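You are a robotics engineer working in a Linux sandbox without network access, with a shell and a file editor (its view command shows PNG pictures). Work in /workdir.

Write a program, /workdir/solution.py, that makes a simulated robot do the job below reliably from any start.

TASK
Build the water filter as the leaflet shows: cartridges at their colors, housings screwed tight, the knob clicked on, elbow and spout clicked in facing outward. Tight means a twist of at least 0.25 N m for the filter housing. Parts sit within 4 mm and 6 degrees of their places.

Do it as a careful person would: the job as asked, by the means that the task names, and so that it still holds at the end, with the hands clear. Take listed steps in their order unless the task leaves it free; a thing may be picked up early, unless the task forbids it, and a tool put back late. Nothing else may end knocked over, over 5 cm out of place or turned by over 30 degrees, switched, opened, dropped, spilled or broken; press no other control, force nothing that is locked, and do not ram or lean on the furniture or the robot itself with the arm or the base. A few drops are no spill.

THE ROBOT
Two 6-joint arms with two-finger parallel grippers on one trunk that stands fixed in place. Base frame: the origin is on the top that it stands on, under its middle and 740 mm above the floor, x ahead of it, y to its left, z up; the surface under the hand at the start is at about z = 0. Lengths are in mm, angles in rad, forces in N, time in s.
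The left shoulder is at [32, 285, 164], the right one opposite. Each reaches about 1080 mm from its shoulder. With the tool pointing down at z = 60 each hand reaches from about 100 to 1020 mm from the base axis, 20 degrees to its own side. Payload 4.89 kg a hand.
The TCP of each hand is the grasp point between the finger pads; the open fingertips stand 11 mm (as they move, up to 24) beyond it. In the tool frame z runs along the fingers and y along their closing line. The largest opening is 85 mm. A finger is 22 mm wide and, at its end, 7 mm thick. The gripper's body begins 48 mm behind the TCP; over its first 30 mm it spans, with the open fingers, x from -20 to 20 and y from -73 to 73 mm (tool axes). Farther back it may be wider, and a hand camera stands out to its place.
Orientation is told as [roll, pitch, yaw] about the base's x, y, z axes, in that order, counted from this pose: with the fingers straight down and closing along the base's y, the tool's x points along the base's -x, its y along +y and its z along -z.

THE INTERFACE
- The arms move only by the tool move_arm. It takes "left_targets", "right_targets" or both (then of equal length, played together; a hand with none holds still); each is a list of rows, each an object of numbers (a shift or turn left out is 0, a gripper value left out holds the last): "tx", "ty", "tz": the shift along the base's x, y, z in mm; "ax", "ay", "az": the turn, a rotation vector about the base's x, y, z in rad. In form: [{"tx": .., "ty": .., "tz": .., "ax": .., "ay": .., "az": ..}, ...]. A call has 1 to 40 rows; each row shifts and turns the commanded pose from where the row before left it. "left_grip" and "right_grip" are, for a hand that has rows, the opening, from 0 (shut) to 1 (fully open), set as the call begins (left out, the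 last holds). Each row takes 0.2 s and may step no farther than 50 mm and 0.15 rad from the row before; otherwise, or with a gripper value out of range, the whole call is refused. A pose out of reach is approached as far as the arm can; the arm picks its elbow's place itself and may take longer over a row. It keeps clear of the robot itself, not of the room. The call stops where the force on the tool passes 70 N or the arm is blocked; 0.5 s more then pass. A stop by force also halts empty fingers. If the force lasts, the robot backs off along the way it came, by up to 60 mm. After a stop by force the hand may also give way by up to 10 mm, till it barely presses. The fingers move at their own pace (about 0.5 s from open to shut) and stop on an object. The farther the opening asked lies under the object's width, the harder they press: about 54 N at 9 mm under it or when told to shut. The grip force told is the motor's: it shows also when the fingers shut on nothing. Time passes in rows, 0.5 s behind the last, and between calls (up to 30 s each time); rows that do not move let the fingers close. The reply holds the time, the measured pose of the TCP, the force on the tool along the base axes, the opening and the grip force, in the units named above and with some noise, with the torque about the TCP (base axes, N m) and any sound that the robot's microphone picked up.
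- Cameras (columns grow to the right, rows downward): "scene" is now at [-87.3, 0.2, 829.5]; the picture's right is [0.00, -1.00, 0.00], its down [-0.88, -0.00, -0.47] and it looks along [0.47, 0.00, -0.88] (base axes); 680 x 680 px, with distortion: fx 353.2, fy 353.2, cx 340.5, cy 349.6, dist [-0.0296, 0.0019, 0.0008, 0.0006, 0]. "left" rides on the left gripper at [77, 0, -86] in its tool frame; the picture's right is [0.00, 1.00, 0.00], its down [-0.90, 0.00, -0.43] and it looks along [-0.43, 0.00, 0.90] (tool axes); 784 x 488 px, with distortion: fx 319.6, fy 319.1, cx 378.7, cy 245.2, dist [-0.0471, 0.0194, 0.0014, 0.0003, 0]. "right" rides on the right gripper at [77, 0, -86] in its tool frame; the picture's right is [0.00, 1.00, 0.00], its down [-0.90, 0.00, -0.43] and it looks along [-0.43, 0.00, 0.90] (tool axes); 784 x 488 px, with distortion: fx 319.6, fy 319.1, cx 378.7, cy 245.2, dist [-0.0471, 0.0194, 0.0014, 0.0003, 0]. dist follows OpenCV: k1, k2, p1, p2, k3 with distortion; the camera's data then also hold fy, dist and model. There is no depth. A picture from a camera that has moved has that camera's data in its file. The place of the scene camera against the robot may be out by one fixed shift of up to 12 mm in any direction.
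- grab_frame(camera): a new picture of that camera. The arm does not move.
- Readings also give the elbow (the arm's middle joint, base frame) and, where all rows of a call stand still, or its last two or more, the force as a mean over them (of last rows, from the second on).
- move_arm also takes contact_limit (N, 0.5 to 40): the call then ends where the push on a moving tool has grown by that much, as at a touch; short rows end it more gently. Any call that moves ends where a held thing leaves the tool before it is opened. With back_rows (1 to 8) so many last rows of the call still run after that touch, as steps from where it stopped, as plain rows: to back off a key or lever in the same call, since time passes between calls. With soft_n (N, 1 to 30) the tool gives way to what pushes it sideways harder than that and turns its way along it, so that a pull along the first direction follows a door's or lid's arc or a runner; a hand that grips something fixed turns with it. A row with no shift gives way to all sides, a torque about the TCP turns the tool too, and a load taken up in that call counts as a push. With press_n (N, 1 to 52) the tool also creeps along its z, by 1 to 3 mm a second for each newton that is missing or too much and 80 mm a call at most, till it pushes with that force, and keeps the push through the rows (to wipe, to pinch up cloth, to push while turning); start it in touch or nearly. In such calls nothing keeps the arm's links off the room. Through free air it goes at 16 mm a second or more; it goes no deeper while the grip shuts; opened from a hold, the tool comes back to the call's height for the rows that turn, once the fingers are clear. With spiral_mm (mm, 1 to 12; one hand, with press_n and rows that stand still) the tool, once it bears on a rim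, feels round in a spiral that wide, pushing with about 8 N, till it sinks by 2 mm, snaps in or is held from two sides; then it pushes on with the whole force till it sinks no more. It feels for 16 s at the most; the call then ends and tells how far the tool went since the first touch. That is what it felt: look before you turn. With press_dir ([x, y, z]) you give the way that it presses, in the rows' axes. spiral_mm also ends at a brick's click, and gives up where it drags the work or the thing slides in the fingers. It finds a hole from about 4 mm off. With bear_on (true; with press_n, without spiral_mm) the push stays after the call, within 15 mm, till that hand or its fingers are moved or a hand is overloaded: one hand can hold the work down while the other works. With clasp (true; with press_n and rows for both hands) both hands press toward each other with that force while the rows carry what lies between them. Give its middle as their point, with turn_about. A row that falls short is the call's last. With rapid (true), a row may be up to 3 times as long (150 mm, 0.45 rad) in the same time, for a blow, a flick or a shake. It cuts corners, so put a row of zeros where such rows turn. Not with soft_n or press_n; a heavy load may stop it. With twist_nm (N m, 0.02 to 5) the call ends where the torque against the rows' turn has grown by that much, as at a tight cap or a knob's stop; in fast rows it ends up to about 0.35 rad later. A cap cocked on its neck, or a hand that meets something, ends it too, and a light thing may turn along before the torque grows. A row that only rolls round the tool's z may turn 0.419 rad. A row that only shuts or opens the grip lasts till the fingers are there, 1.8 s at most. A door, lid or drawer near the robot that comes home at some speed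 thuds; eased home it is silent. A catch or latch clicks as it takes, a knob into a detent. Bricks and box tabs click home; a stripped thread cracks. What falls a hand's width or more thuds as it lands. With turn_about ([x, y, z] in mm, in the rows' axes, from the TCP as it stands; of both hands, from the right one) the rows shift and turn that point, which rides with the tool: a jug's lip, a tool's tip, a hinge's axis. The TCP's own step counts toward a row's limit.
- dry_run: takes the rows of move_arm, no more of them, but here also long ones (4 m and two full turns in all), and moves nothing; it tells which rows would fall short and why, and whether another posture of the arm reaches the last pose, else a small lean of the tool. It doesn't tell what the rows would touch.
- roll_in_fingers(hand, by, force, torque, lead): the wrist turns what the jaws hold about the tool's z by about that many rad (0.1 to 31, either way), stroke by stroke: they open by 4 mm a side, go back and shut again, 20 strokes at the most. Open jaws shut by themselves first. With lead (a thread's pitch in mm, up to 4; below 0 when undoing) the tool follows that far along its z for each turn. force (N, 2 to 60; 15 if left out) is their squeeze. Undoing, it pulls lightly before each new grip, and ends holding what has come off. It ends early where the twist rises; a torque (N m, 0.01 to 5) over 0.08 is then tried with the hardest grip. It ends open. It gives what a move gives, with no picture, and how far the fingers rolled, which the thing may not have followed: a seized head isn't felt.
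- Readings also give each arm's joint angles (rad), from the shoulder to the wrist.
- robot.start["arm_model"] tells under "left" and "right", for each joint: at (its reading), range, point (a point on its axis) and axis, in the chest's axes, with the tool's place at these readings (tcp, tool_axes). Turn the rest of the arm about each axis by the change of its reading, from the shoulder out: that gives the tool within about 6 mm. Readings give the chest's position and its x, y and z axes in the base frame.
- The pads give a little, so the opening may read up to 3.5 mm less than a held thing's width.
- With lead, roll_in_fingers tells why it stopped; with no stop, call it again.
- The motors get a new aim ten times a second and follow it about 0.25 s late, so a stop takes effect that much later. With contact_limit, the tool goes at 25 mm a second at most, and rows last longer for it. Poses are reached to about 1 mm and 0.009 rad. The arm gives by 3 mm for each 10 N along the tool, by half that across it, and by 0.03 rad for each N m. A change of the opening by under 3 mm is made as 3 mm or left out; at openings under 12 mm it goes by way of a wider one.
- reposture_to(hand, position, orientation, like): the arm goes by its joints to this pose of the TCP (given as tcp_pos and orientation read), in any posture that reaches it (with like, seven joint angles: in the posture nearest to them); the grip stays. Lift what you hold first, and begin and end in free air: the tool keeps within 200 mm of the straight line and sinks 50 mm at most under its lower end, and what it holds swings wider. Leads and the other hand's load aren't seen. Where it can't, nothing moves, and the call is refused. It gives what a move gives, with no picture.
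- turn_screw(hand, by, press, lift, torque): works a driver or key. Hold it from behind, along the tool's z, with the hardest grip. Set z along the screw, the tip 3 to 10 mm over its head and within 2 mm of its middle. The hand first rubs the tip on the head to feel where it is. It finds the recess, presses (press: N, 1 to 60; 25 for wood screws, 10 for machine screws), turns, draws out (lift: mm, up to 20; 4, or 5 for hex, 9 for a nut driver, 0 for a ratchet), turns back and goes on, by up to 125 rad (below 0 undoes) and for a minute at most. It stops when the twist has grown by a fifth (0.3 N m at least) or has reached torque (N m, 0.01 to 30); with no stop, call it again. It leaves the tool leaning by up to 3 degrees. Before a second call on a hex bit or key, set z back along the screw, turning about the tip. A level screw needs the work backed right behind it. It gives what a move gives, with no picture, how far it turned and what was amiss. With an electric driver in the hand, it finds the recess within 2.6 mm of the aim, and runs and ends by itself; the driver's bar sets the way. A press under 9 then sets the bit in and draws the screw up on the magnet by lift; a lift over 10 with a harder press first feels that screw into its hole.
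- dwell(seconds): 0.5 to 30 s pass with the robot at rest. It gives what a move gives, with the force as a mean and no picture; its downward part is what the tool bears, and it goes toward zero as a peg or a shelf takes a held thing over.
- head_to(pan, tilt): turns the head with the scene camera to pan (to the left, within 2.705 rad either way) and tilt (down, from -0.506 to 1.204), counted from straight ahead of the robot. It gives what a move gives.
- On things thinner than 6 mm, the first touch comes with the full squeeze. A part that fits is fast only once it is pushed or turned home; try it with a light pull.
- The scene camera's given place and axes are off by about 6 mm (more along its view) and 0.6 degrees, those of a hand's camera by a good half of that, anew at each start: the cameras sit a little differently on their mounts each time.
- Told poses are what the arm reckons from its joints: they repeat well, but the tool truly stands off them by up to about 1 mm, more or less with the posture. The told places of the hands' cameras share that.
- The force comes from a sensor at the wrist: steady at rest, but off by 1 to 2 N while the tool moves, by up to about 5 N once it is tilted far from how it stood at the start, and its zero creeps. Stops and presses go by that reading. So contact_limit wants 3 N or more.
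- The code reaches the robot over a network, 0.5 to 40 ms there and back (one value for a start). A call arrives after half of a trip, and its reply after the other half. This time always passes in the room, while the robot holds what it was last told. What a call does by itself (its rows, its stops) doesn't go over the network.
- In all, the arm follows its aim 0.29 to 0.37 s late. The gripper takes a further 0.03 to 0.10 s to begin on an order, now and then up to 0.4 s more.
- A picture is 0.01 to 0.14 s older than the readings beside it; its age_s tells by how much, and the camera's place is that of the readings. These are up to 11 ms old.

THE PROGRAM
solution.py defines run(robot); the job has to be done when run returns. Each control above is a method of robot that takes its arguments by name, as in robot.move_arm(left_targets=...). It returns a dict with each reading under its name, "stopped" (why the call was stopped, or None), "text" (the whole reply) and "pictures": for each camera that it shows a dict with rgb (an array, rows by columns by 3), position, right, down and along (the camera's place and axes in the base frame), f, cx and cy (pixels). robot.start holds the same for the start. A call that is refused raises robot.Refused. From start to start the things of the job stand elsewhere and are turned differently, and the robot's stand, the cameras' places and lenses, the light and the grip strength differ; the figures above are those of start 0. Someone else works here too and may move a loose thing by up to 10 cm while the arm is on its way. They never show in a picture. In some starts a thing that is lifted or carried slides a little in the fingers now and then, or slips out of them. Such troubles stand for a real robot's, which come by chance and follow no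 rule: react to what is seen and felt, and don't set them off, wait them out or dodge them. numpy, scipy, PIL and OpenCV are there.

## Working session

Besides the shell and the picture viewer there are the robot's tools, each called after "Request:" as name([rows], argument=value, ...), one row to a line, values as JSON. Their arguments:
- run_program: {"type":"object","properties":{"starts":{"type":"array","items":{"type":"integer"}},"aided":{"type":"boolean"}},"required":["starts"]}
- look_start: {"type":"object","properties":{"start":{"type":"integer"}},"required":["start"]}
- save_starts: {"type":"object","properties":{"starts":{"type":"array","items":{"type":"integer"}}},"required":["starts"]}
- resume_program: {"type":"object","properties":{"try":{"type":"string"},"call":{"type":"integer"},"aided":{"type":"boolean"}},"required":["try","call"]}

Start 0 reads:
t: 0.0
left_tcp_pos: [529.1, 186.4, 337.1]
left_orientation: [0.0, 0.0, 0.0]
left_force: [0.0, 0.0, 0.0]
left_torque: [0.0, 0.0, 0.0]
left_gripper_width: 85.2
left_finger_force: 0.1
left_joint angles: [0.204, 0.035, 0.0, 1.56, 1.595, 1.571, 0.204]
left_elbow: [72.7, 410.1, 588.9]
right_tcp_pos: [660.5, -325.1, 300.2]
right_orientation: [0.0, 0.0, 0.0]
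right_force: [0.0, 0.0, 0.0]
right_torque: [0.0, 0.0, 0.0]
right_gripper_width: 85.2
right_finger_force: 0.0
right_joint angles: [-0.066, 0.243, 0.0, 1.415, 1.658, 1.571, -0.066]
right_elbow: [163.1, -420.1, 577.0]
chest position: [0.1, 0.2, 164.1]
chest axes: [[1.0, 0.0004, 0.0], [-0.0004, 1.0, 0.0], [0.0, 0.0, 1.0]]
head pan, tilt: [0.002, 1.082]
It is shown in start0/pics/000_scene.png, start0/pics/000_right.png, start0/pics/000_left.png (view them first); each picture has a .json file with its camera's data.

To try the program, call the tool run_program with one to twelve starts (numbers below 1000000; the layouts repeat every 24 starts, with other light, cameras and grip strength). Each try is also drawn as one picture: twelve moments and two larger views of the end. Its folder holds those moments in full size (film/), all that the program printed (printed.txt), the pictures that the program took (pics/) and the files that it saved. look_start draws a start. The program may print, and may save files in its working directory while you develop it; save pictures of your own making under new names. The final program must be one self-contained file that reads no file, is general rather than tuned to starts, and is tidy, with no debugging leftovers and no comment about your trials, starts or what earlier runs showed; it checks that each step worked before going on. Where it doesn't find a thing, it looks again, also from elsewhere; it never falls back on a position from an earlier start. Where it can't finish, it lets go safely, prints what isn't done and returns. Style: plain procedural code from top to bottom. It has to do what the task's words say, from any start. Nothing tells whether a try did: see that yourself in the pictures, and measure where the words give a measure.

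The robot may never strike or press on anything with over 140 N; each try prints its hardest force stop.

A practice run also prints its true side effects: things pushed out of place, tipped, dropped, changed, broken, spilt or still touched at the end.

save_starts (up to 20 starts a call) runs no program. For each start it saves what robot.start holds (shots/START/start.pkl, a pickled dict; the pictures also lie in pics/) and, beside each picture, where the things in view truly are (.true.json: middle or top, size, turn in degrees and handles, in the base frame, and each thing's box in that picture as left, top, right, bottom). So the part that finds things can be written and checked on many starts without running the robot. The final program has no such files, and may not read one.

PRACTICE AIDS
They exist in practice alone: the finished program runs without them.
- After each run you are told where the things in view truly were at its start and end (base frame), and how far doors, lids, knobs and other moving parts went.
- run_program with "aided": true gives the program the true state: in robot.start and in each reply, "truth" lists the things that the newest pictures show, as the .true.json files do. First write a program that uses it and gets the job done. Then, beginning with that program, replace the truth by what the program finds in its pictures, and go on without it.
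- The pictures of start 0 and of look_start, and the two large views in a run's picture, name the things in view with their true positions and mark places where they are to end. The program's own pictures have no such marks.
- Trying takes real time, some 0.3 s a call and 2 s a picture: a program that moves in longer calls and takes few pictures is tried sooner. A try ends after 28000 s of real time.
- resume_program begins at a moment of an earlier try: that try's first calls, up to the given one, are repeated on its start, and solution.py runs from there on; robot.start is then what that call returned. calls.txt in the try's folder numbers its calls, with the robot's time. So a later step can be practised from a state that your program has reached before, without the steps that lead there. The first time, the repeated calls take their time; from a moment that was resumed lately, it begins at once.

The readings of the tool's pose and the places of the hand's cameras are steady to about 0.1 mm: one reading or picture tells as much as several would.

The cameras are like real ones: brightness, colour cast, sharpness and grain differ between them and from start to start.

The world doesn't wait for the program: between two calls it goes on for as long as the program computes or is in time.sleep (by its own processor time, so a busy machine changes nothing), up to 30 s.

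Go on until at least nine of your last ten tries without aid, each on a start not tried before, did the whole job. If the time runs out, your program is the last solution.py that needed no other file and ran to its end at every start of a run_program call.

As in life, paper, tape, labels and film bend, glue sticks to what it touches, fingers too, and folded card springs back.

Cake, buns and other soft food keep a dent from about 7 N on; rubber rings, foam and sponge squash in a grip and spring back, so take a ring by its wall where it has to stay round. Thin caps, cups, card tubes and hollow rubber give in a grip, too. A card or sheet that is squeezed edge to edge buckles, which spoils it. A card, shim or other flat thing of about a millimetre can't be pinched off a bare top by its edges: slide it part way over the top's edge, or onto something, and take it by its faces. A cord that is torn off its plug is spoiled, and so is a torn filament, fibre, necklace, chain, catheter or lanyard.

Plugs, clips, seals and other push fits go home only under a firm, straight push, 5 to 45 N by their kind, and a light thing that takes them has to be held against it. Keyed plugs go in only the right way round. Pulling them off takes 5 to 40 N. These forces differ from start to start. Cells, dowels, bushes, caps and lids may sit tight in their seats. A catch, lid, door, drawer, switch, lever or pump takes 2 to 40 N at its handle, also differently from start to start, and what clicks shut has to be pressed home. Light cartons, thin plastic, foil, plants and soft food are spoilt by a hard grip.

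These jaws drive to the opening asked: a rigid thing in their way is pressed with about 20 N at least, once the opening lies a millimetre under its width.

```bash
cd /workdir; ls -laR . | head -50; cat start0/pics/*.json
```

```text
.:
total 16
drwxr-xr-x  4 agent agent 4096 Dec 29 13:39 .
drwxr-xr-x 22 root  root  4096 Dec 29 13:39 ..
drwxr-xr-x  2 agent agent 4096 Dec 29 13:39 pics
drwxr-xr-x  3 agent agent 4096 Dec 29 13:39 start0

./pics:
total 8
drwxr-xr-x 2 agent agent 4096 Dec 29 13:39 .
drwxr-xr-x 4 agent agent 4096 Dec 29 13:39 ..

./start0:
total 12
drwxr-xr-x 3 agent agent 4096 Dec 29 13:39 .
drwxr-xr-x 4 agent agent 4096 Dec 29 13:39 ..
drwxr-xr-x 2 agent agent 4096 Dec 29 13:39 pics

./start0/pics:
total 1552
drwxr-xr-x 2 agent agent   4096 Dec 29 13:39 .
drwxr-xr-x 3 agent agent   4096 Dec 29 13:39 ..
-rw-r--r-- 1 agent agent    269 Jan  1  1970 000_left.json
-rw-r--r-- 1 agent agent 576350 Jan  1  1970 000_left.png
-rw-r--r-- 1 agent agent    271 Jan  1  1970 000_right.json
-rw-r--r-- 1 agent agent 414144 Jan  1  1970 000_right.png
-rw-r--r-- 1 agent agent    266 Jan  1  1970 000_scene.json
-rw-r--r-- 1 agent agent 573127 Jan  1  1970 000_scene.png
{"position": [452.3, 186.1, 422.6], "right": [-0.0013, 1.0, 0.001], "down": [0.9024, 0.0007, 0.4307], "along": [0.4307, 0.0014, -0.9024], "f": 319.6, "cx": 378.7, "cy": 245.2, "fy": 319.1, "dist": [-0.0471, 0.0194, 0.0014, 0.0003, 0], "model": "radial", "age_s": 0.049}{"position": [583.9, -325.4, 385.6], "right": [-0.0015, 1.0, 0.0012], "down": [0.9025, 0.0008, 0.4307], "along": [0.4307, 0.0017, -0.9025], "f": 319.6, "cx": 378.7, "cy": 245.2, "fy": 319.1, "dist": [-0.0471, 0.0194, 0.0014, 0.0003, 0], "model": "radial", "age_s": 0.047}{"position": [-87.3, 0.2, 829.5], "right": [0.0025, -1.0, 0.0], "down": [-0.8832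, -0.0022, -0.469], "along": [0.469, 0.0012, -0.8832], "f": 353.2, "cx": 340.5, "cy": 349.6, "fy": 353.2, "dist": [-0.0296, 0.0019, 0.0008, 0.0006, 0], "model": "radial", "age_s": 0.037}
```

View /workdir/start0/pics/000_scene.png

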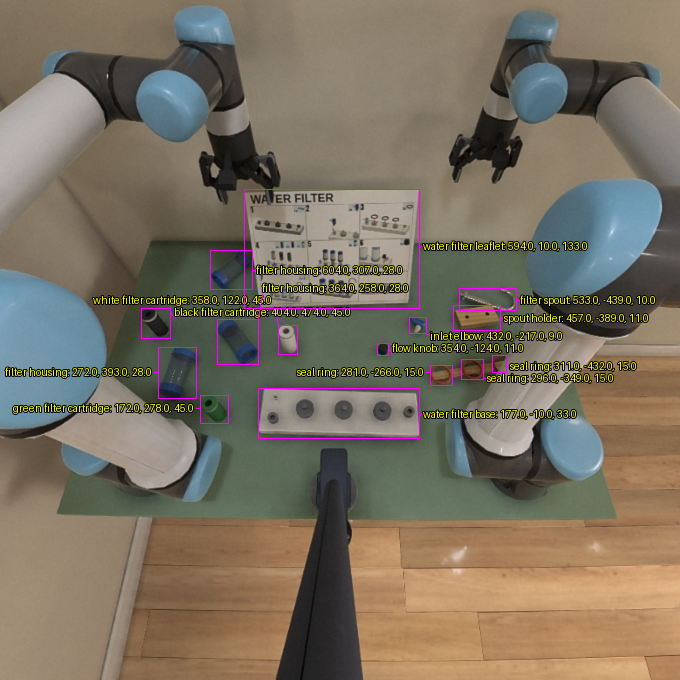

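View /workdir/start0/pics/000_right.png

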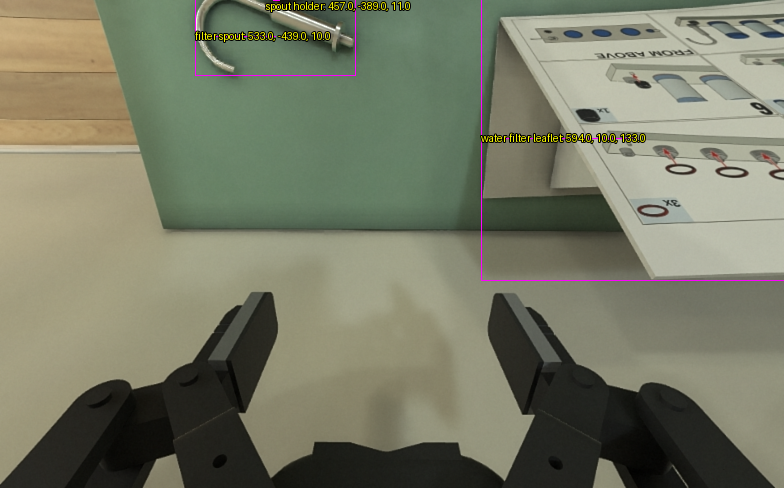

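View /workdir/start0/pics/000_left.png

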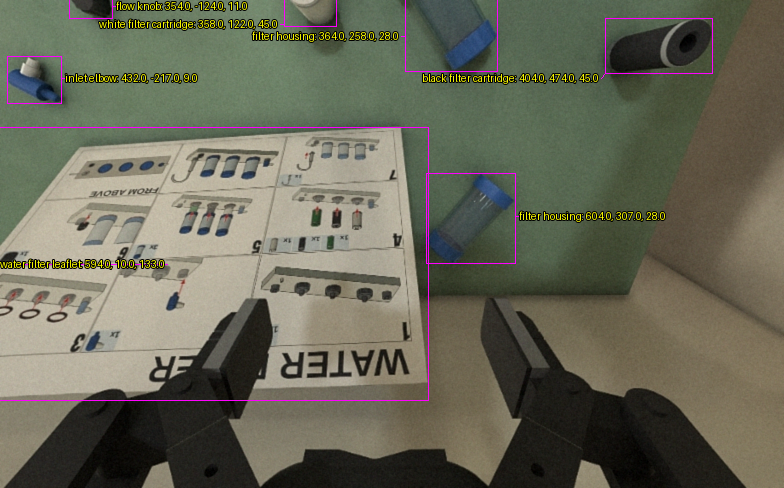

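Request:
save_starts(starts=[0,1,2,3,4,5,6,7,8,9,10,11])

```text
shots/0: start.pkl, pics/000_scene.true.json, pics/000_right.true.json, pics/000_left.true.json
shots/1: start.pkl, pics/000_scene.true.json, pics/000_right.true.json, pics/000_left.true.json
shots/2: start.pkl, pics/000_scene.true.json, pics/000_right.true.json, pics/000_left.true.json
shots/3: start.pkl, pics/000_scene.true.json, pics/000_right.true.json, pics/000_left.true.json
shots/4: start.pkl, pics/000_scene.true.json, pics/000_right.true.json, pics/000_left.true.json
shots/5: start.pkl, pics/000_scene.true.json, pics/000_right.true.json, pics/000_left.true.json
shots/6: start.pkl, pics/000_scene.true.json, pics/000_right.true.json, pics/000_left.true.json
shots/7: start.pkl, pics/000_scene.true.json, pics/000_right.true.json, pics/000_left.true.json
shots/8: start.pkl, pics/000_scene.true.json, pics/000_right.true.json, pics/000_left.true.json
shots/9: start.pkl, pics/000_scene.true.json, pics/000_right.true.json, pics/000_left.true.json
shots/10: start.pkl, pics/000_scene.true.json, pics/000_right.true.json, pics/000_left.true.json
shots/11: start.pkl, pics/000_scene.true.json, pics/000_right.true.json, pics/000_left.true.json
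```

Request:
look_start(start=1)

```text
t: 0.0
left_tcp_pos: [561.0, 9.2, 301.7]
left_orientation: [0.0, 0.0, 0.0]
left_force: [0.0, 0.0, 0.0]
left_torque: [0.0, 0.0, 0.0]
left_gripper_width: 85.3
left_finger_force: 0.1
left_joint angles: [0.478, 0.342, 0.0, 1.281, 1.623, 1.571, 0.48]
left_elbow: [183.0, 348.0, 564.0]
right_tcp_pos: [434.2, -431.3, 339.7]
right_orientation: [0.002, 0.0, 0.0]
right_force: [0.0, 0.0, 0.0]
right_torque: [0.0, 0.0, 0.0]
right_gripper_width: 85.3
right_finger_force: 0.1
right_joint angles: [-0.398, -0.34, 0.0, 1.868, 1.525, 1.569, -0.398]
right_elbow: [-68.2, -358.0, 564.8]
chest position: [0.0, -0.0, 164.0]
chest axes: [[1.0, 0.0004, 0.0], [-0.0004, 1.0, 0.0], [0.0, 0.0, 1.0]]
head pan, tilt: [-0.049, 1.124]
pictures: runs/002_start1/pics/000_scene.png, runs/002_start1/pics/000_right.png, runs/002_start1/pics/000_left.png
```

```bash
cd /workdir; cat shots/0/pics/000_scene.true.json; echo; python3 -c "
import pickle
d=pickle.load(open('shots/0/start.pkl','rb'))
for k,v in d.items():
    if k=='pictures':
        for c,p in v.items(): print(c,{a:(b if a!='rgb' else b.shape) for a,b in p.items()})
    else: print(k,repr(v))
"; nproc; free -g; python3 -c "import cv2,scipy,numpy; print(cv2.__version__,scipy.__version__,numpy.__version__)"; pip list 2>/dev/null
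```

```text
{"time_s": 0.0, "things": [{"name": "water filter base", "centre": [177.0, -10.0, 33.0], "size": [370.0, 104.0, 65.0], "yaw": 89.0, "tilt": 0, "foot_top_z": [0.0, 65.0], "box": [258, 388, 419, 438]}, {"name": "seal ring", "centre": [281.0, -266.0, 15.0], "size": [54.0, 54.0, 5.0], "yaw": -80.0, "tilt": 0, "foot_top_z": [12.0, 17.0], "box": [430, 365, 452, 385]}, {"name": "white filter cartridge", "centre": [358.0, 122.0, 45.0], "size": [37.0, 37.0, 90.0], "yaw": 51.0, "tilt": 0, "foot_top_z": [0.0, 90.0], "box": [278, 325, 297, 354]}, {"name": "seal ring", "centre": [296.0, -349.0, 15.0], "size": [54.0, 54.0, 5.0], "yaw": -80.0, "tilt": 0, "foot_top_z": [12.0, 17.0], "box": [461, 359, 483, 379]}, {"name": "black filter cartridge", "centre": [404.0, 474.0, 45.0], "size": [37.0, 37.0, 90.0], "yaw": -133.0, "tilt": 0, "foot_top_z": [0.0, 90.0], "box": [141, 308, 170, 338]}, {"name": "seal ring", "centre": [311.0, -432.0, 15.0], "size": [54.0, 54.0, 5.0], "yaw": -80.0, "tilt": 0, "foot_top_z": [12.0, 17.0], "box": [492, 355, 506, 372]}, {"name": "green filter cartridge", "centre": [172.0, 278.0, 45.0], "size": [37.0, 37.0, 90.0], "yaw": 60.0, "tilt": 0, "foot_top_z": [0.0, 90.0], "box": [200, 395, 228, 423]}, {"name": "filter housing", "centre": [364.0, 258.0, 28.0], "size": [56.0, 56.0, 114.0], "yaw": 39.0, "tilt": 91, "foot_top_z": [-1.0, 56.0], "box": [217, 319, 258, 364]}, {"name": "filter housing", "centre": [272.0, 393.0, 28.0], "size": [56.0, 56.0, 114.0], "yaw": 173.0, "tilt": 91, "foot_top_z": [-1.0, 56.0], "box": [158, 347, 196, 398]}, {"name": "filter housing", "centre": [604.0, 307.0, 28.0], "size": [56.0, 56.0, 114.0], "yaw": -35.0, "tilt": 91, "foot_top_z": [-1.0, 56.0], "box": [210, 250, 252, 289]}, {"name": "inlet elbow", "centre": [432.0, -217.0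, 9.0], "size": [40.0, 22.0, 45.0], "yaw": -32.0, "tilt": 90, "foot_top_z": [-5.0, 24.0], "box": [409, 317, 426, 333]}, {"name": "flow knob", "centre": [354.0, -124.0, 11.0], "size": [27.0, 27.0, 22.0], "yaw": -126.0, "tilt": 0, "foot_top_z": [0.0, 22.0], "box": [377, 343, 388, 355]}, {"name": "filter spout", "centre": [533.0, -439.0, 10.0], "size": [84.0, 28.0, 161.0], "yaw": -20.0, "tilt": 95, "foot_top_z": [-12.0, 33.0], "box": [459, 288, 516, 310]}, {"name": "water filter leaflet", "centre": [594.0, 10.0, 133.0], "size": [420.0, 193.0, 265.0], "yaw": -87.0, "tilt": 0, "foot_top_z": [0.0, 265.0], "box": [244, 189, 419, 308]}, {"name": "spout holder", "centre": [457.0, -389.0, 11.0], "size": [110.0, 52.0, 22.0], "yaw": -79.0, "tilt": 0, "foot_top_z": [0.0, 22.0], "box": [453, 305, 500, 330]}]}
stopped None
text 't: 0.0\nleft_tcp_pos: [529.1, 186.4, 337.1]\nleft_orientation: [0.0, 0.0, 0.0]\nleft_force: [0.0, 0.0, 0.0]\nleft_torque: [0.0, 0.0, 0.0]\nleft_gripper_width: 85.2\nleft_finger_force: 0.1\nleft_joint angles: [0.204, 0.035, 0.0, 1.56, 1.595, 1.571, 0.204]\nleft_elbow: [72.7, 410.1, 588.9]\nright_tcp_pos: [660.5, -325.1, 300.2]\nright_orientation: [0.0, 0.0, 0.0]\nright_force: [0.0, 0.0, 0.0]\nright_torque: [0.0, 0.0, 0.0]\nright_gripper_width: 85.2\nright_finger_force: 0.0\nright_joint angles: [-0.066, 0.243, 0.0, 1.415, 1.658, 1.571, -0.066]\nright_elbow: [163.1, -420.1, 577.0]\nchest position: [0.1, 0.2, 164.1]\nchest axes: [[1.0, 0.0004, 0.0], [-0.0004, 1.0, 0.0], [0.0, 0.0, 1.0]]\nhead pan, tilt: [0.002, 1.082]'
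t 0.0
left_tcp_pos [529.1, 186.4, 337.1]
left_orientation [0.0, 0.0, 0.0]
left_force [0.0, 0.0, 0.0]
left_torque [0.0, 0.0, 0.0]
left_gripper_width 85.2
left_finger_force 0.1
left_joint angles [0.204, 0.035, 0.0, 1.56, 1.595, 1.571, 0.204]
left_elbow [72.7, 410.1, 588.9]
right_tcp_pos [660.5, -325.1, 300.2]
right_orientation [0.0, 0.0, 0.0]
right_force [0.0, 0.0, 0.0]
right_torque [0.0, 0.0, 0.0]
right_gripper_width 85.2
right_finger_force 0.0
right_joint angles [-0.066, 0.243, 0.0, 1.415, 1.658, 1.571, -0.066]
right_elbow [163.1, -420.1, 577.0]
chest position [0.1, 0.2, 164.1]
chest axes [[1.0, 0.0004, 0.0], [-0.0004, 1.0, 0.0], [0.0, 0.0, 1.0]]
head pan, tilt [0.002, 1.082]
scene {'position': array([-8.730e+01,  2.000e-01,  8.295e+02]), 'right': array([ 0.0025, -1.    ,  0.    ]), 'down': array([-0.8832, -0.0022, -0.469 ]), 'along': array([ 0.469 ,  0.0012, -0.8832]), 'f': 353.2, 'cx': 340.5, 'cy': 349.6, 'fy': 353.2, 'dist': array([-0.0296,  0.0019,  0.0008,  0.0006,  0.    ]), 'model': 'radial', 'age_s': 0.037, 'rgb': (680, 680, 3)}
right {'position': array([ 583.9, -325.4,  385.6]), 'right': array([-0.0015,  1.    ,  0.0012]), 'down': array([9.025e-01, 8.000e-04, 4.307e-01]), 'along': array([ 0.4307,  0.0017, -0.9025]), 'f': 319.6, 'cx': 378.7, 'cy': 245.2, 'fy': 319.1, 'dist': array([-0.0471,  0.0194,  0.0014,  0.0003,  0.    ]), 'model': 'radial', 'age_s': 0.047, 'rgb': (488, 784, 3)}
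left {'position': array([452.3, 186.1, 422.6]), 'right': array([-0.0013,  1.    ,  0.001 ]), 'down': array([9.024e-01, 7.000e-04, 4.307e-01]), 'along': array([ 0.4307,  0.0014, -0.9024]), 'f': 319.6, 'cx': 378.7, 'cy': 245.2, 'fy': 319.1, 'dist': array([-0.0471,  0.0194,  0.0014,  0.0003,  0.    ]), 'model': 'radial', 'age_s': 0.049, 'rgb': (488, 784, 3)}
arm_model {'left': {'at': [0.20403, 0.03543, 0.0, 1.55998, 1.59558, 1.5708, 0.2042], 'range': [[-2.96706, 2.96706], [-1.65806, 1.95477], [0.0, 0.0], [0.03491, 2.86234], [-1.15192, 4.76475], [-2.96706, 2.96706], [-3.05433, 3.05433]], 'point': [[60.0, 420.0, 0.0], [32.0, 284.9, 0.0], [32.0, 284.9, 0.0], [73.3, 410.1, 424.8], [457.1, 330.7, 415.1], [431.3, 206.3, 415.1], [529.3, 186.1, 315.1]], 'axis': [[0.0, 0.0, -1.0], [0.2026, 0.9793, 0.0], [0.0, 0.0, 0.0], [0.2026, 0.9793, 0.0], [-0.2026, -0.9793, 0.0], [0.9793, -0.2026, 0.0001], [-0.0001, 0.0, 1.0]], 'slides': [False, False, False, False, False, False, False], 'tcp': [529.3, 186.1, 173.1], 'tool_axes': [[-1.0, -0.0001, -0.0001], [-0.0001, 1.0, 0.0], [0.0001, 0.0, -1.0]]}, 'right': {'at': [-0.06597, 0.2433, 0.0, 1.41511, 1.65859, 1.57097, -0.06632], 'range': [[-2.96706, 2.96706], [-1.65806, 1.95477], [0.0, 0.0], [0.03491, 2.86234], [-1.15192, 4.76475], [-2.96706, 2.96706], [-3.05433, 3.05433]], 'point': [[60.0, -420.0, 0.0], [69.1, -282.3, 0.0], [69.1, -282.3, 0.0], [162.6, -419.8, 412.5], [552.3, -445.5, 378.2], [560.6, -318.8, 378.2], [660.4, -325.4, 278.3]], 'axis': [[0.0, 0.0, 1.0], [0.066, 0.9978, 0.0], [0.0, 0.0, 0.0], [0.066, 0.9978, 0.0], [-0.066, -0.9978, 0.0], [-0.9978, 0.066, -0.0003], [0.0003, -0.0002, -1.0]], 'slides': [False, False, False, False, False, False, False], 'tcp': [660.5, -325.4, 136.2], 'tool_axes': [[-1.0, -0.0002, -0.0003], [-0.0002, 1.0, -0.0002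], [0.0003, -0.0002, -1.0]]}}
2
               total        used        free      shared  buff/cache   available
Mem:               3           0           3           0           0           3
Swap:              0           0           0
4.12.0 1.16.1 2.3.5
```

View /workdir/runs/002_start1/pics/000_scene.png

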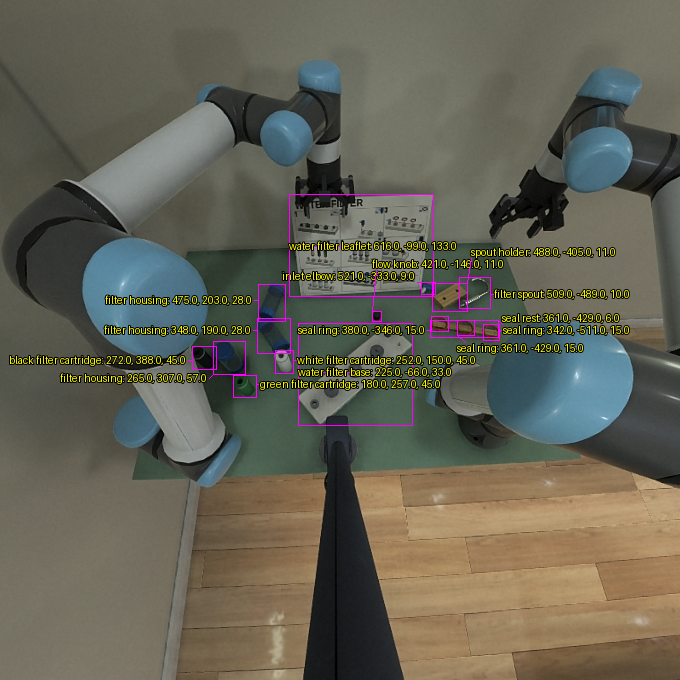

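Request:
save_starts(starts=[12,13,14,15,16,17,18,19,20,21,22,23])

```text
shots/12: start.pkl, pics/000_scene.true.json, pics/000_right.true.json, pics/000_left.true.json
shots/13: start.pkl, pics/000_scene.true.json, pics/000_right.true.json, pics/000_left.true.json
shots/14: start.pkl, pics/000_scene.true.json, pics/000_right.true.json, pics/000_left.true.json
shots/15: start.pkl, pics/000_scene.true.json, pics/000_right.true.json, pics/000_left.true.json
shots/16: start.pkl, pics/000_scene.true.json, pics/000_right.true.json, pics/000_left.true.json
shots/17: start.pkl, pics/000_scene.true.json, pics/000_right.true.json, pics/000_left.true.json
shots/18: start.pkl, pics/000_scene.true.json, pics/000_right.true.json, pics/000_left.true.json
shots/19: start.pkl, pics/000_scene.true.json, pics/000_right.true.json, pics/000_left.true.json
shots/20: start.pkl, pics/000_scene.true.json, pics/000_right.true.json, pics/000_left.true.json
shots/21: start.pkl, pics/000_scene.true.json, pics/000_right.true.json, pics/000_left.true.json
shots/22: start.pkl, pics/000_scene.true.json, pics/000_right.true.json, pics/000_left.true.json
shots/23: start.pkl, pics/000_scene.true.json, pics/000_right.true.json, pics/000_left.true.json
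```

```bash
cd /workdir; mkdir -p dev view; cat > dev/tab.py <<'E'
import json,sys
for s in range(24):
    th={}
    L=[]
    for c in ['scene','left','right']:
        for t in json.load(open(f'shots/{s}/pics/000_{c}.true.json'))['things']:
            k=(t['name'],tuple(t['centre']))
            if k not in th: th[k]=t
    print('--- start',s)
    for k in sorted(th):
        t=th[k]
        print('  ',t['name'],t['centre'],t['size'],'yaw',t['yaw'],'tilt',t['tilt'],t['foot_top_z'],{a:b for a,b in t.items() if a not in('name','centre','size','yaw','tilt','foot_top_z','box')} or '')
E
python3 dev/tab.py | sed 's/\.0//g' | head -230
```

```text
--- start 0
   black filter cartridge [404, 474, 45] [37, 37, 90] yaw -133 tilt 0 [0, 90] 
   filter housing [272, 393, 28] [56, 56, 114] yaw 173 tilt 91 [-1, 56] 
   filter housing [364, 258, 28] [56, 56, 114] yaw 39 tilt 91 [-1, 56] 
   filter housing [604, 307, 28] [56, 56, 114] yaw -35 tilt 91 [-1, 56] 
   filter spout [533, -439, 10] [84, 28, 161] yaw -20 tilt 95 [-12, 33] 
   flow knob [354, -124, 11] [27, 27, 22] yaw -126 tilt 0 [0, 22] 
   green filter cartridge [172, 278, 45] [37, 37, 90] yaw 60 tilt 0 [0, 90] 
   inlet elbow [432, -217, 9] [40, 22, 45] yaw -32 tilt 90 [-5, 24] 
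   seal ring [281, -266, 15] [54, 54, 5] yaw -80 tilt 0 [12, 17] 
   seal ring [296, -349, 15] [54, 54, 5] yaw -80 tilt 0 [12, 17] 
   seal ring [311, -432, 15] [54, 54, 5] yaw -80 tilt 0 [12, 17] 
   spout holder [457, -389, 11] [110, 52, 22] yaw -79 tilt 0 [0, 22] 
   water filter base [177, -10, 33] [370, 104, 65] yaw 89 tilt 0 [0, 65] 
   water filter leaflet [594, 10, 133] [420, 193, 265] yaw -87 tilt 0 [0, 265] 
   white filter cartridge [358, 122, 45] [37, 37, 90] yaw 51 tilt 0 [0, 90] 
--- start 1
   black filter cartridge [272, 388, 45] [37, 37, 90] yaw 56 tilt 0 [0, 90] 
   filter housing [265, 307, 57] [56, 56, 114] yaw -88 tilt 0 [0, 114] 
   filter housing [348, 190, 28] [56, 56, 114] yaw 34 tilt 91 [-1, 56] 
   filter housing [475, 203, 28] [56, 56, 114] yaw 163 tilt 91 [-1, 56] 
   filter spout [509, -489, 10] [84, 28, 161] yaw 28 tilt 95 [-12, 33] 
   flow knob [421, -146, 11] [27, 27, 22] yaw -156 tilt 0 [0, 22] 
   green filter cartridge [180, 257, 45] [37, 37, 90] yaw 106 tilt 0 [0, 90] 
   inlet elbow [521, -333, 9] [40, 22, 45] yaw -36 tilt 90 [-5, 24] 
   seal rest [361, -429, 6] [220, 22, 12] yaw -103 tilt 0 [0, 12] 
   seal ring [342, -511, 15] [54, 54, 5] yaw -103 tilt 0 [12, 17] 
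   seal ring [361, -429, 15] [54, 54, 5] yaw -103 tilt 0 [12, 17] 
   seal ring [380, -346, 15] [54, 54, 5] yaw -103 tilt 0 [12, 17] 
   spout holder [488, -405, 11] [110, 52, 22] yaw -59 tilt 0 [0, 22] 
   water filter base [225, -66, 33] [370, 104, 65] yaw -51 tilt 0 [0, 65] 
   water filter leaflet [616, -99, 133] [420, 193, 265] yaw -88 tilt 0 [0, 265] 
   white filter cartridge [252, 150, 45] [37, 37, 90] yaw 98 tilt 0 [0, 90] 
--- start 2
   filter housing [344, 357, 57] [56, 56, 114] yaw -63 tilt 0 [0, 114] 
   filter housing [476, 509, 28] [56, 56, 114] yaw 177 tilt 91 [-1, 56] 
   filter housing [479, 339, 28] [56, 56, 114] yaw -11 tilt 91 [-1, 56] 
   filter spout [432, -405, 10] [84, 28, 161] yaw -46 tilt 95 [-12, 33] 
   flow knob [341, -228, 11] [27, 27, 22] yaw 8 tilt 0 [0, 22] 
   green filter cartridge [297, 487, 45] [37, 37, 90] yaw 95 tilt 0 [0, 90] 
   inlet elbow [430, -142, 9] [40, 22, 45] yaw 87 tilt 90 [-5, 24] 
   seal ring [178, -195, 15] [54, 54, 5] yaw -67 tilt 0 [12, 17] 
   seal ring [211, -273, 15] [54, 54, 5] yaw -67 tilt 0 [12, 17] 
   seal ring [244, -350, 15] [54, 54, 5] yaw -67 tilt 0 [12, 17] 
   spout holder [447, -245, 11] [110, 52, 22] yaw -90 tilt 0 [0, 22] 
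   water filter base [316, 82, 33] [370, 104, 65] yaw -48 tilt 0 [0, 65] 
   water filter leaflet [627, 50, 133] [420, 193, 265] yaw -94 tilt 0 [0, 265] 
--- start 3
   black filter cartridge [192, 443, 45] [37, 37, 90] yaw -20 tilt 0 [0, 90] 
   filter housing [374, 264, 28] [56, 56, 114] yaw -54 tilt 91 [-1, 56] 
   filter housing [446, 92, 28] [56, 56, 114] yaw -64 tilt 91 [-8, 63] 
   filter housing [488, 393, 28] [56, 56, 114] yaw 79 tilt 91 [-1, 56] 
   filter spout [396, -334, 10] [84, 28, 161] yaw 4 tilt 95 [-12, 33] 
   flow knob [330, -304, 11] [27, 27, 22] yaw -8 tilt 0 [0, 22] 
   green filter cartridge [249, 273, 45] [37, 37, 90] yaw 140 tilt 0 [0, 90] 
   inlet elbow [391, -194, 9] [40, 22, 45] yaw 168 tilt 90 [-5, 24] 
   seal ring [227, -312, 15] [54, 54, 5] yaw -109 tilt 0 [12, 17] 
   seal ring [255, -232, 15] [54, 54, 5] yaw -109 tilt 0 [12, 17] 
   spout holder [432, -288, 11] [110, 52, 22] yaw -70 tilt 0 [0, 22] 
   water filter base [310, -39, 33] [370, 104, 65] yaw -13 tilt 0 [0, 65] 
   water filter leaflet [627, -35, 133] [420, 193, 265] yaw -89 tilt 0 [0, 265] 
   white filter cartridge [350, 123, 45] [37, 37, 90] yaw 75 tilt 0 [0, 90] 
--- start 4
   black filter cartridge [207, 352, 45] [37, 37, 90] yaw 124 tilt 0 [0, 90] 
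   filter housing [387, 423, 28] [56, 56, 114] yaw 45 tilt 91 [-1, 56] 
   filter housing [418, 239, 28] [56, 56, 114] yaw 116 tilt 91 [-1, 56] 
   filter housing [562, 332, 28] [56, 56, 114] yaw 36 tilt 91 [-1, 56] 
   filter spout [585, -439, 10] [84, 28, 161] yaw 87 tilt 95 [-12, 33] 
   flow knob [310, -345, 11] [27, 27, 22] yaw -13 tilt 0 [0, 22] 
   green filter cartridge [185, 259, 45] [37, 37, 90] yaw 57 tilt 0 [0, 90] 
   inlet elbow [342, -250, 9] [40, 22, 45] yaw 54 tilt 90 [-5, 24] 
   seal ring [190, -253, 15] [54, 54, 5] yaw -87 tilt 0 [12, 17] 
   seal ring [194, -337, 15] [54, 54, 5] yaw -87 tilt 0 [12, 17] 
   spout holder [447, -345, 11] [110, 52, 22] yaw -90 tilt 0 [0, 22] 
   water filter base [318, -22, 33] [370, 104, 65] yaw 46 tilt 0 [0, 65] 
   water filter leaflet [635, -31, 133] [420, 193, 265] yaw -92 tilt 0 [0, 265] 
   white filter cartridge [150, 189, 45] [37, 37, 90] yaw -122 tilt 0 [0, 90] 
--- start 5
   black filter cartridge [248, 626, 45] [37, 37, 90] yaw -155 tilt 0 [0, 90] 
   filter housing [360, 338, 57] [56, 56, 114] yaw -63 tilt 0 [0, 114] 
   filter housing [471, 468, 28] [56, 56, 114] yaw -5 tilt 91 [-1, 56] 
   filter housing [512, 375, 28] [56, 56, 114] yaw -1 tilt 91 [-1, 56] 
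   filter spout [598, -242, 10] [84, 28, 161] yaw 48 tilt 95 [-12, 33] 
   flow knob [294, -102, 11] [27, 27, 22] yaw -180 tilt 0 [0, 22] 
   green filter cartridge [263, 506, 45] [37, 37, 90] yaw -148 tilt 0 [0, 90] 
   inlet elbow [425, -94, 9] [40, 22, 45] yaw -91 tilt 90 [-5, 24] 
   seal rest [194, -169, 6] [220, 22, 12] yaw -62 tilt 0 [0, 12] 
   seal ring [154, -95, 15] [54, 54, 5] yaw -62 tilt 0 [12, 17] 
   seal ring [194, -169, 15] [54, 54, 5] yaw -62 tilt 0 [12, 17] 
   seal ring [233, -244, 15] [54, 54, 5] yaw -62 tilt 0 [12, 17] 
   spout holder [447, -245, 11] [110, 52, 22] yaw -90 tilt 0 [0, 22] 
   water filter base [230, 174, 33] [370, 104, 65] yaw -15 tilt 0 [0, 65] 
   water filter leaflet [636, 103, 133] [420, 193, 265] yaw -89 tilt 0 [0, 265] 
--- start 6
   black filter cartridge [137, 150, 45] [37, 37, 90] yaw -10 tilt 0 [0, 90] 
   filter housing [335, 36, 28] [56, 56, 114] yaw 43 tilt 91 [-1, 56] 
   filter housing [372, 158, 28] [56, 56, 114] yaw -173 tilt 91 [-1, 56] 
   filter housing [521, 144, 28] [56, 56, 114] yaw -18 tilt 91 [-1, 56] 
   filter spout [444, -587, 10] [84, 28, 161] yaw -132 tilt 95 [-12, 33] 
   flow knob [358, -414, 11] [27, 27, 22] yaw -63 tilt 0 [0, 22] 
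   green filter cartridge [264, 217, 45] [37, 37, 90] yaw -151 tilt 0 [0, 90] 
   inlet elbow [642, -412, 9] [40, 22, 45] yaw 114 tilt 90 [-5, 24] 
   seal rest [281, -461, 6] [220, 22, 12] yaw -92 tilt 0 [0, 12] 
   seal ring [278, -545, 15] [54, 54, 5] yaw -92 tilt 0 [12, 17] 
   seal ring [281, -461, 15] [54, 54, 5] yaw -92 tilt 0 [12, 17] 
   seal ring [285, -377, 15] [54, 54, 5] yaw -92 tilt 0 [12, 17] 
   spout holder [447, -445, 11] [110, 52, 22] yaw -90 tilt 0 [0, 22] 
   water filter base [253, -201, 33] [370, 104, 65] yaw -14 tilt 0 [0, 65] 
   water filter leaflet [587, -130, 133] [420, 193, 265] yaw -90 tilt 0 [0, 265] 
   white filter cartridge [212, 80, 45] [37, 37, 90] yaw -36 tilt 0 [0, 90] 
--- start 7
   black filter cartridge [119, 194, 45] [37, 37, 90] yaw -172 tilt 0 [0, 90] 
   filter housing [320, 113, 28] [56, 56, 114] yaw 34 tilt 91 [-1, 56] 
   filter housing [357, 242, 28] [56, 56, 114] yaw -133 tilt 91 [-1, 56] 
   filter housing [452, 95, 28] [56, 56, 114] yaw -70 tilt 91 [-1, 56] 
   filter spout [603, -487, 10] [84, 28, 161] yaw -26 tilt 95 [-12, 33] 
   flow knob [453, -268, 11] [27, 27, 22] yaw -66 tilt 0 [0, 22] 
   green filter cartridge [237, 213, 45] [37, 37, 90] yaw 14 tilt 0 [0, 90] 
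   inlet elbow [551, -365, 9] [40, 22, 45] yaw 62 tilt 90 [-5, 24] 
   seal ring [275, -350, 15] [54, 54, 5] yaw -96 tilt 0 [12, 17] 
   spout holder [447, -445, 11] [110, 52, 22] yaw -90 tilt 0 [0, 22] 
   water filter base [313, -71, 33] [370, 104, 65] yaw 4 tilt 0 [0, 65] 
   water filter leaflet [634, -91, 133] [420, 193, 265] yaw -89 tilt 0 [0, 265] 
   white filter cartridge [177, 60, 45] [37, 37, 90] yaw -118 tilt 0 [0, 90] 
--- start 8
   black filter cartridge [200, 422, 45] [37, 37, 90] yaw 157 tilt 0 [0, 90] 
   filter housing [434, 244, 28] [56, 56, 114] yaw -130 tilt 91 [-8, 64] 
   filter housing [479, 379, 28] [56, 56, 114] yaw 122 tilt 91 [-1, 56] 
   filter housing [548, 264, 28] [56, 56, 114] yaw -64 tilt 91 [-8, 63] 
   filter spout [582, -399, 10] [84, 28, 161] yaw -58 tilt 95 [-12, 33] 
   flow knob [332, -258, 11] [27, 27, 22] yaw -162 tilt 0 [0, 22] 
   green filter cartridge [315, 337, 45] [37, 37, 90] yaw 85 tilt 0 [0, 90] 
   inlet elbow [454, -238, 9] [40, 22, 45] yaw -15 tilt 90 [-5, 24] 
   spout holder [447, -345, 11] [110, 52, 22] yaw -90 tilt 0 [0, 22] 
   water filter base [276, -30, 33] [370, 104, 65] yaw -141 tilt 0 [0, 65] 
   water filter leaflet [621, -23, 133] [420, 193, 265] yaw -91 tilt 0 [0, 265] 
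   white filter cartridge [215, 268, 45] [37, 37, 90] yaw -78 tilt 0 [0, 90] 
--- start 9
   black filter cartridge [332, 447, 45] [37, 37, 90] yaw 112 tilt 0 [0, 90] 
   filter housing [346, 375, 57] [56, 56, 114] yaw -87 tilt 0 [0, 114] 
   filter housing [455, 218, 28] [56, 56, 114] yaw 165 tilt 91 [-1, 56] 
   filter housing [468, 374, 28] [56, 56, 114] yaw -30 tilt 91 [-1, 56] 
   filter spout [402, -453, 10] [84, 28, 161] yaw -77 tilt 95 [-12, 33] 
   flow knob [396, -181, 11] [27, 27, 22] yaw 65 tilt 0 [0, 22] 
   green filter cartridge [250, 423, 45] [37, 37, 90] yaw -23 tilt 0 [0, 90] 
   inlet elbow [500, -320, 9] [40, 22, 45] yaw 35 tilt 90 [-5, 24] 
   seal ring [221, -376, 15] [54, 54, 5] yaw -107 tilt 0 [12, 17] 
   seal ring [245, -295, 15] [54, 54, 5] yaw -107 tilt 0 [12, 17] 
   seal ring [269, -214, 15] [54, 54, 5] yaw -107 tilt 0 [12, 17] 
   spout holder [386, -356, 11] [110, 52, 22] yaw -76 tilt 0 [0, 22] 
   water filter base [307, 6, 33] [370, 104, 65] yaw -27 tilt 0 [0, 65] 
   water filter leaflet [610, -52, 133] [420, 193, 265] yaw -89 tilt 0 [0, 265] 
   white filter cartridge [351, 250, 45] [37, 37, 90] yaw 30 tilt 0 [0, 90] 
--- start 10
   black filter cartridge [341, 522, 45] [37, 37, 90] yaw -4 tilt 0 [0, 90] 
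   filter housing [371, 444, 57] [56, 56, 114] yaw -89 tilt 0 [0, 114] 
   filter housing [407, 367, 57] [56, 56, 114] yaw -89 tilt 0 [0, 114] 
   filter housing [500, 414, 28] [56, 56, 114] yaw -77 tilt 91 [-1, 56] 
   filter spout [382, -247, 10] [84, 28, 161] yaw -178 tilt 95 [-12, 33] 
   flow knob [477, -35, 11] [27, 27, 22] yaw -90 tilt 0 [0, 22] 
   green filter cartridge [312, 350, 45] [37, 37, 90] yaw -176 tilt 0 [0, 90] 
   inlet elbow [470, -265, 9] [40, 22, 45] yaw 74 tilt 90 [-5, 24] 
   seal ring [186, -349, 15] [54, 54, 5] yaw -97 tilt 0 [12, 17] 
   seal ring [195, -266, 15] [54, 54, 5] yaw -97 tilt 0 [12, 17] 
   seal ring [205, -182, 15] [54, 54, 5] yaw -97 tilt 0 [12, 17] 
   spout holder [353, -278, 11] [110, 52, 22] yaw -99 tilt 0 [0, 22] 
   water filter base [252, 68, 33] [370, 104, 65] yaw -122 tilt 0 [0, 65] 
   water filter leaflet [641, 90, 133] [420, 193, 265] yaw -90 tilt 0 [0, 265] 
   white filter cartridge [184, 335, 45] [37, 37, 90] yaw -46 tilt 0 [0, 90] 
--- start 11
   filter housing [384, 495, 57] [56, 56, 114] yaw -115 tilt 0 [0, 114] 
   filter housing [389, 362, 57] [56, 56, 114] yaw -81 tilt 0 [0, 114] 
   filter housing [498, 438, 28] [56, 56, 114] yaw -94 tilt 91 [-1, 56] 
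   filter spout [424, -399, 10] [84, 28, 161] yaw 39 tilt 95 [-12, 33] 
   flow knob [383, -242, 11] [27, 27, 22] yaw 80 tilt 0 [0, 22] 
   inlet elbow [393, -358, 9] [40, 22, 45] yaw 59 tilt 90 [-5, 24] 
   seal rest [283, -226, 6] [220, 22, 12] yaw -99 tilt 0 [0, 12] 
   seal ring [270, -309, 15] [54, 54, 5] yaw -99 tilt 0 [12, 17] 
   seal ring [283, -226, 15] [54, 54, 5] yaw -99 tilt 0 [12, 17] 
   seal ring [297, -143, 15] [54, 54, 5] yaw -99 tilt 0 [12, 17] 
   spout holder [447, -245, 11] [110, 52, 22] yaw -90 tilt 0 [0, 22] 
   water filter base [301, 101, 33] [370, 104, 65] yaw -67 tilt 0 [0, 65] 
   water filter leaflet [571, 69, 133] [420, 193, 265] yaw -93 tilt 0 [0, 265] 
   white filter cartridge [237, 377, 45] [37, 37, 90] yaw -11 tilt 0 [0, 90] 
--- start 12
   filter housing [319, 359, 28] [56, 56, 114] yaw -11 tilt 91 [-1, 56] 
   filter housing [371, 466, 57] [56, 56, 114] yaw -80 tilt 0 [0, 114] 
   filter housing [435, 364, 28] [56, 56, 114] yaw 96 tilt 91 [-1, 56] 
   filter spout [454, -334, 10] [84, 28, 161] yaw 74 tilt 95 [-12, 33] 
   flow knob [442, -129, 11] [27, 27, 22] yaw 71 tilt 0 [0, 22] 
   green filter cartridge [297, 440, 45] [37, 37, 90] yaw -167 tilt 0 [0, 90] 
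   inlet elbow [642, -122, 9] [40, 22, 45] yaw -78 tilt 90 [-5, 24] 
   seal ring [104, -294, 15] [54, 54, 5] yaw -127 tilt 0 [12, 17] 
   seal ring [156, -227, 15] [54, 54, 5] yaw -127 tilt 0 [12, 17] 
   seal ring [207, -160, 15] [54, 54, 5] yaw -127 tilt 0 [12, 17] 
   spout holder [466, -248, 11] [110, 52, 22] yaw -104 tilt 0 [0, 22] 
   water filter base [280, 139, 33] [370, 104, 65] yaw 35 tilt 0 [0, 65] 
   water filter leaflet [614, 134, 133] [420, 193, 265] yaw -81 tilt 0 [0, 265] 
--- start 13
   black filter cartridge [189, 228, 45] [37, 37, 90] yaw 148 tilt 0 [0, 90] 
   filter housing [330, 198, 28] [56, 56, 114] yaw -61 tilt 91 [-1, 56] 
   filter housing [435, 277, 28] [56, 56, 114] yaw -95 tilt 91 [-1, 56] 
   filter housing [540, 236, 28] [56, 56, 114] yaw 75 tilt 91 [-1, 56] 
   filter spout [478, -435, 19] [84, 28, 161] yaw -163 tilt 95 [-16, 54] 
   flow knob [372, -333, 11] [27, 27, 22] yaw 94 tilt 0 [0, 22] 
   green filter cartridge [183, 320, 45] [37, 37, 90] yaw 58 tilt 0 [0, 90] 
   inlet elbow [566, -394, 9] [40, 22, 45] yaw -78 tilt 90 [-5, 24] 
   seal rest [296, -487, 6] [220, 22, 12] yaw -65 tilt 0 [0, 12] 
   seal ring [259, -411, 15] [54, 54, 5] yaw -65 tilt 0 [12, 17] 
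   seal ring [296, -487, 15] [54, 54, 5] yaw -65 tilt 0 [12, 17] 
   seal ring [332, -563, 15] [54, 54, 5] yaw -65 tilt 0 [12, 17] 
   spout holder [447, -445, 11] [110, 52, 22] yaw -90 tilt 0 [0, 22] 
   water filter base [246, -143, 33] [370, 104, 65] yaw 141 tilt 0 [0, 65] 
   water filter leaflet [579, -84, 133] [420, 193, 265] yaw -96 tilt 0 [0, 265] 
   white filter cartridge [108, 88, 45] [37, 37, 90] yaw 120 tilt 0 [0, 90] 
--- start 14
   black filter cartridge [370, 330, 45] [37, 37, 90] yaw -81 tilt 0 [0, 90] 
   filter housing [365, 439, 57] [56, 56, 114] yaw -78 tilt 0 [0, 114] 
   filter housing [463, 249, 28] [56, 56, 114] yaw 4 tilt 91 [-1, 56] 
   filter housing [498, 416, 28] [56, 56, 114] yaw -105 tilt 91 [-1, 56] 
   filter spout [487, -406, 10] [84, 28, 161] yaw -44 tilt 95 [-12, 33] 
   flow knob [487, -115, 11] [27, 27, 22] yaw -23 tilt 0 [0, 22] 
   green filter cartridge [219, 397, 45] [37, 37, 90] yaw -5 tilt 0 [0, 90] 
   inlet elbow [535, -250, 9] [40, 22, 45] yaw 133 tilt 90 [-5, 24] 
   seal rest [308, -293, 6] [220, 22, 12] yaw -119 tilt 0 [0, 12] 
   seal ring [268, -367, 15] [54, 54, 5] yaw -119 tilt 0 [12, 17] 
   seal ring [308, -293, 15] [54, 54, 5] yaw -119 tilt 0 [12, 17] 
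   seal ring [349, -219, 15] [54, 54, 5] yaw -119 tilt 0 [12, 17] 
   spout holder [447, -295, 11] [110, 52, 22] yaw -90 tilt 0 [0, 22] 
   water filter base [332, 28, 33] [370, 104, 65] yaw 18 tilt 0 [0, 65] 
```

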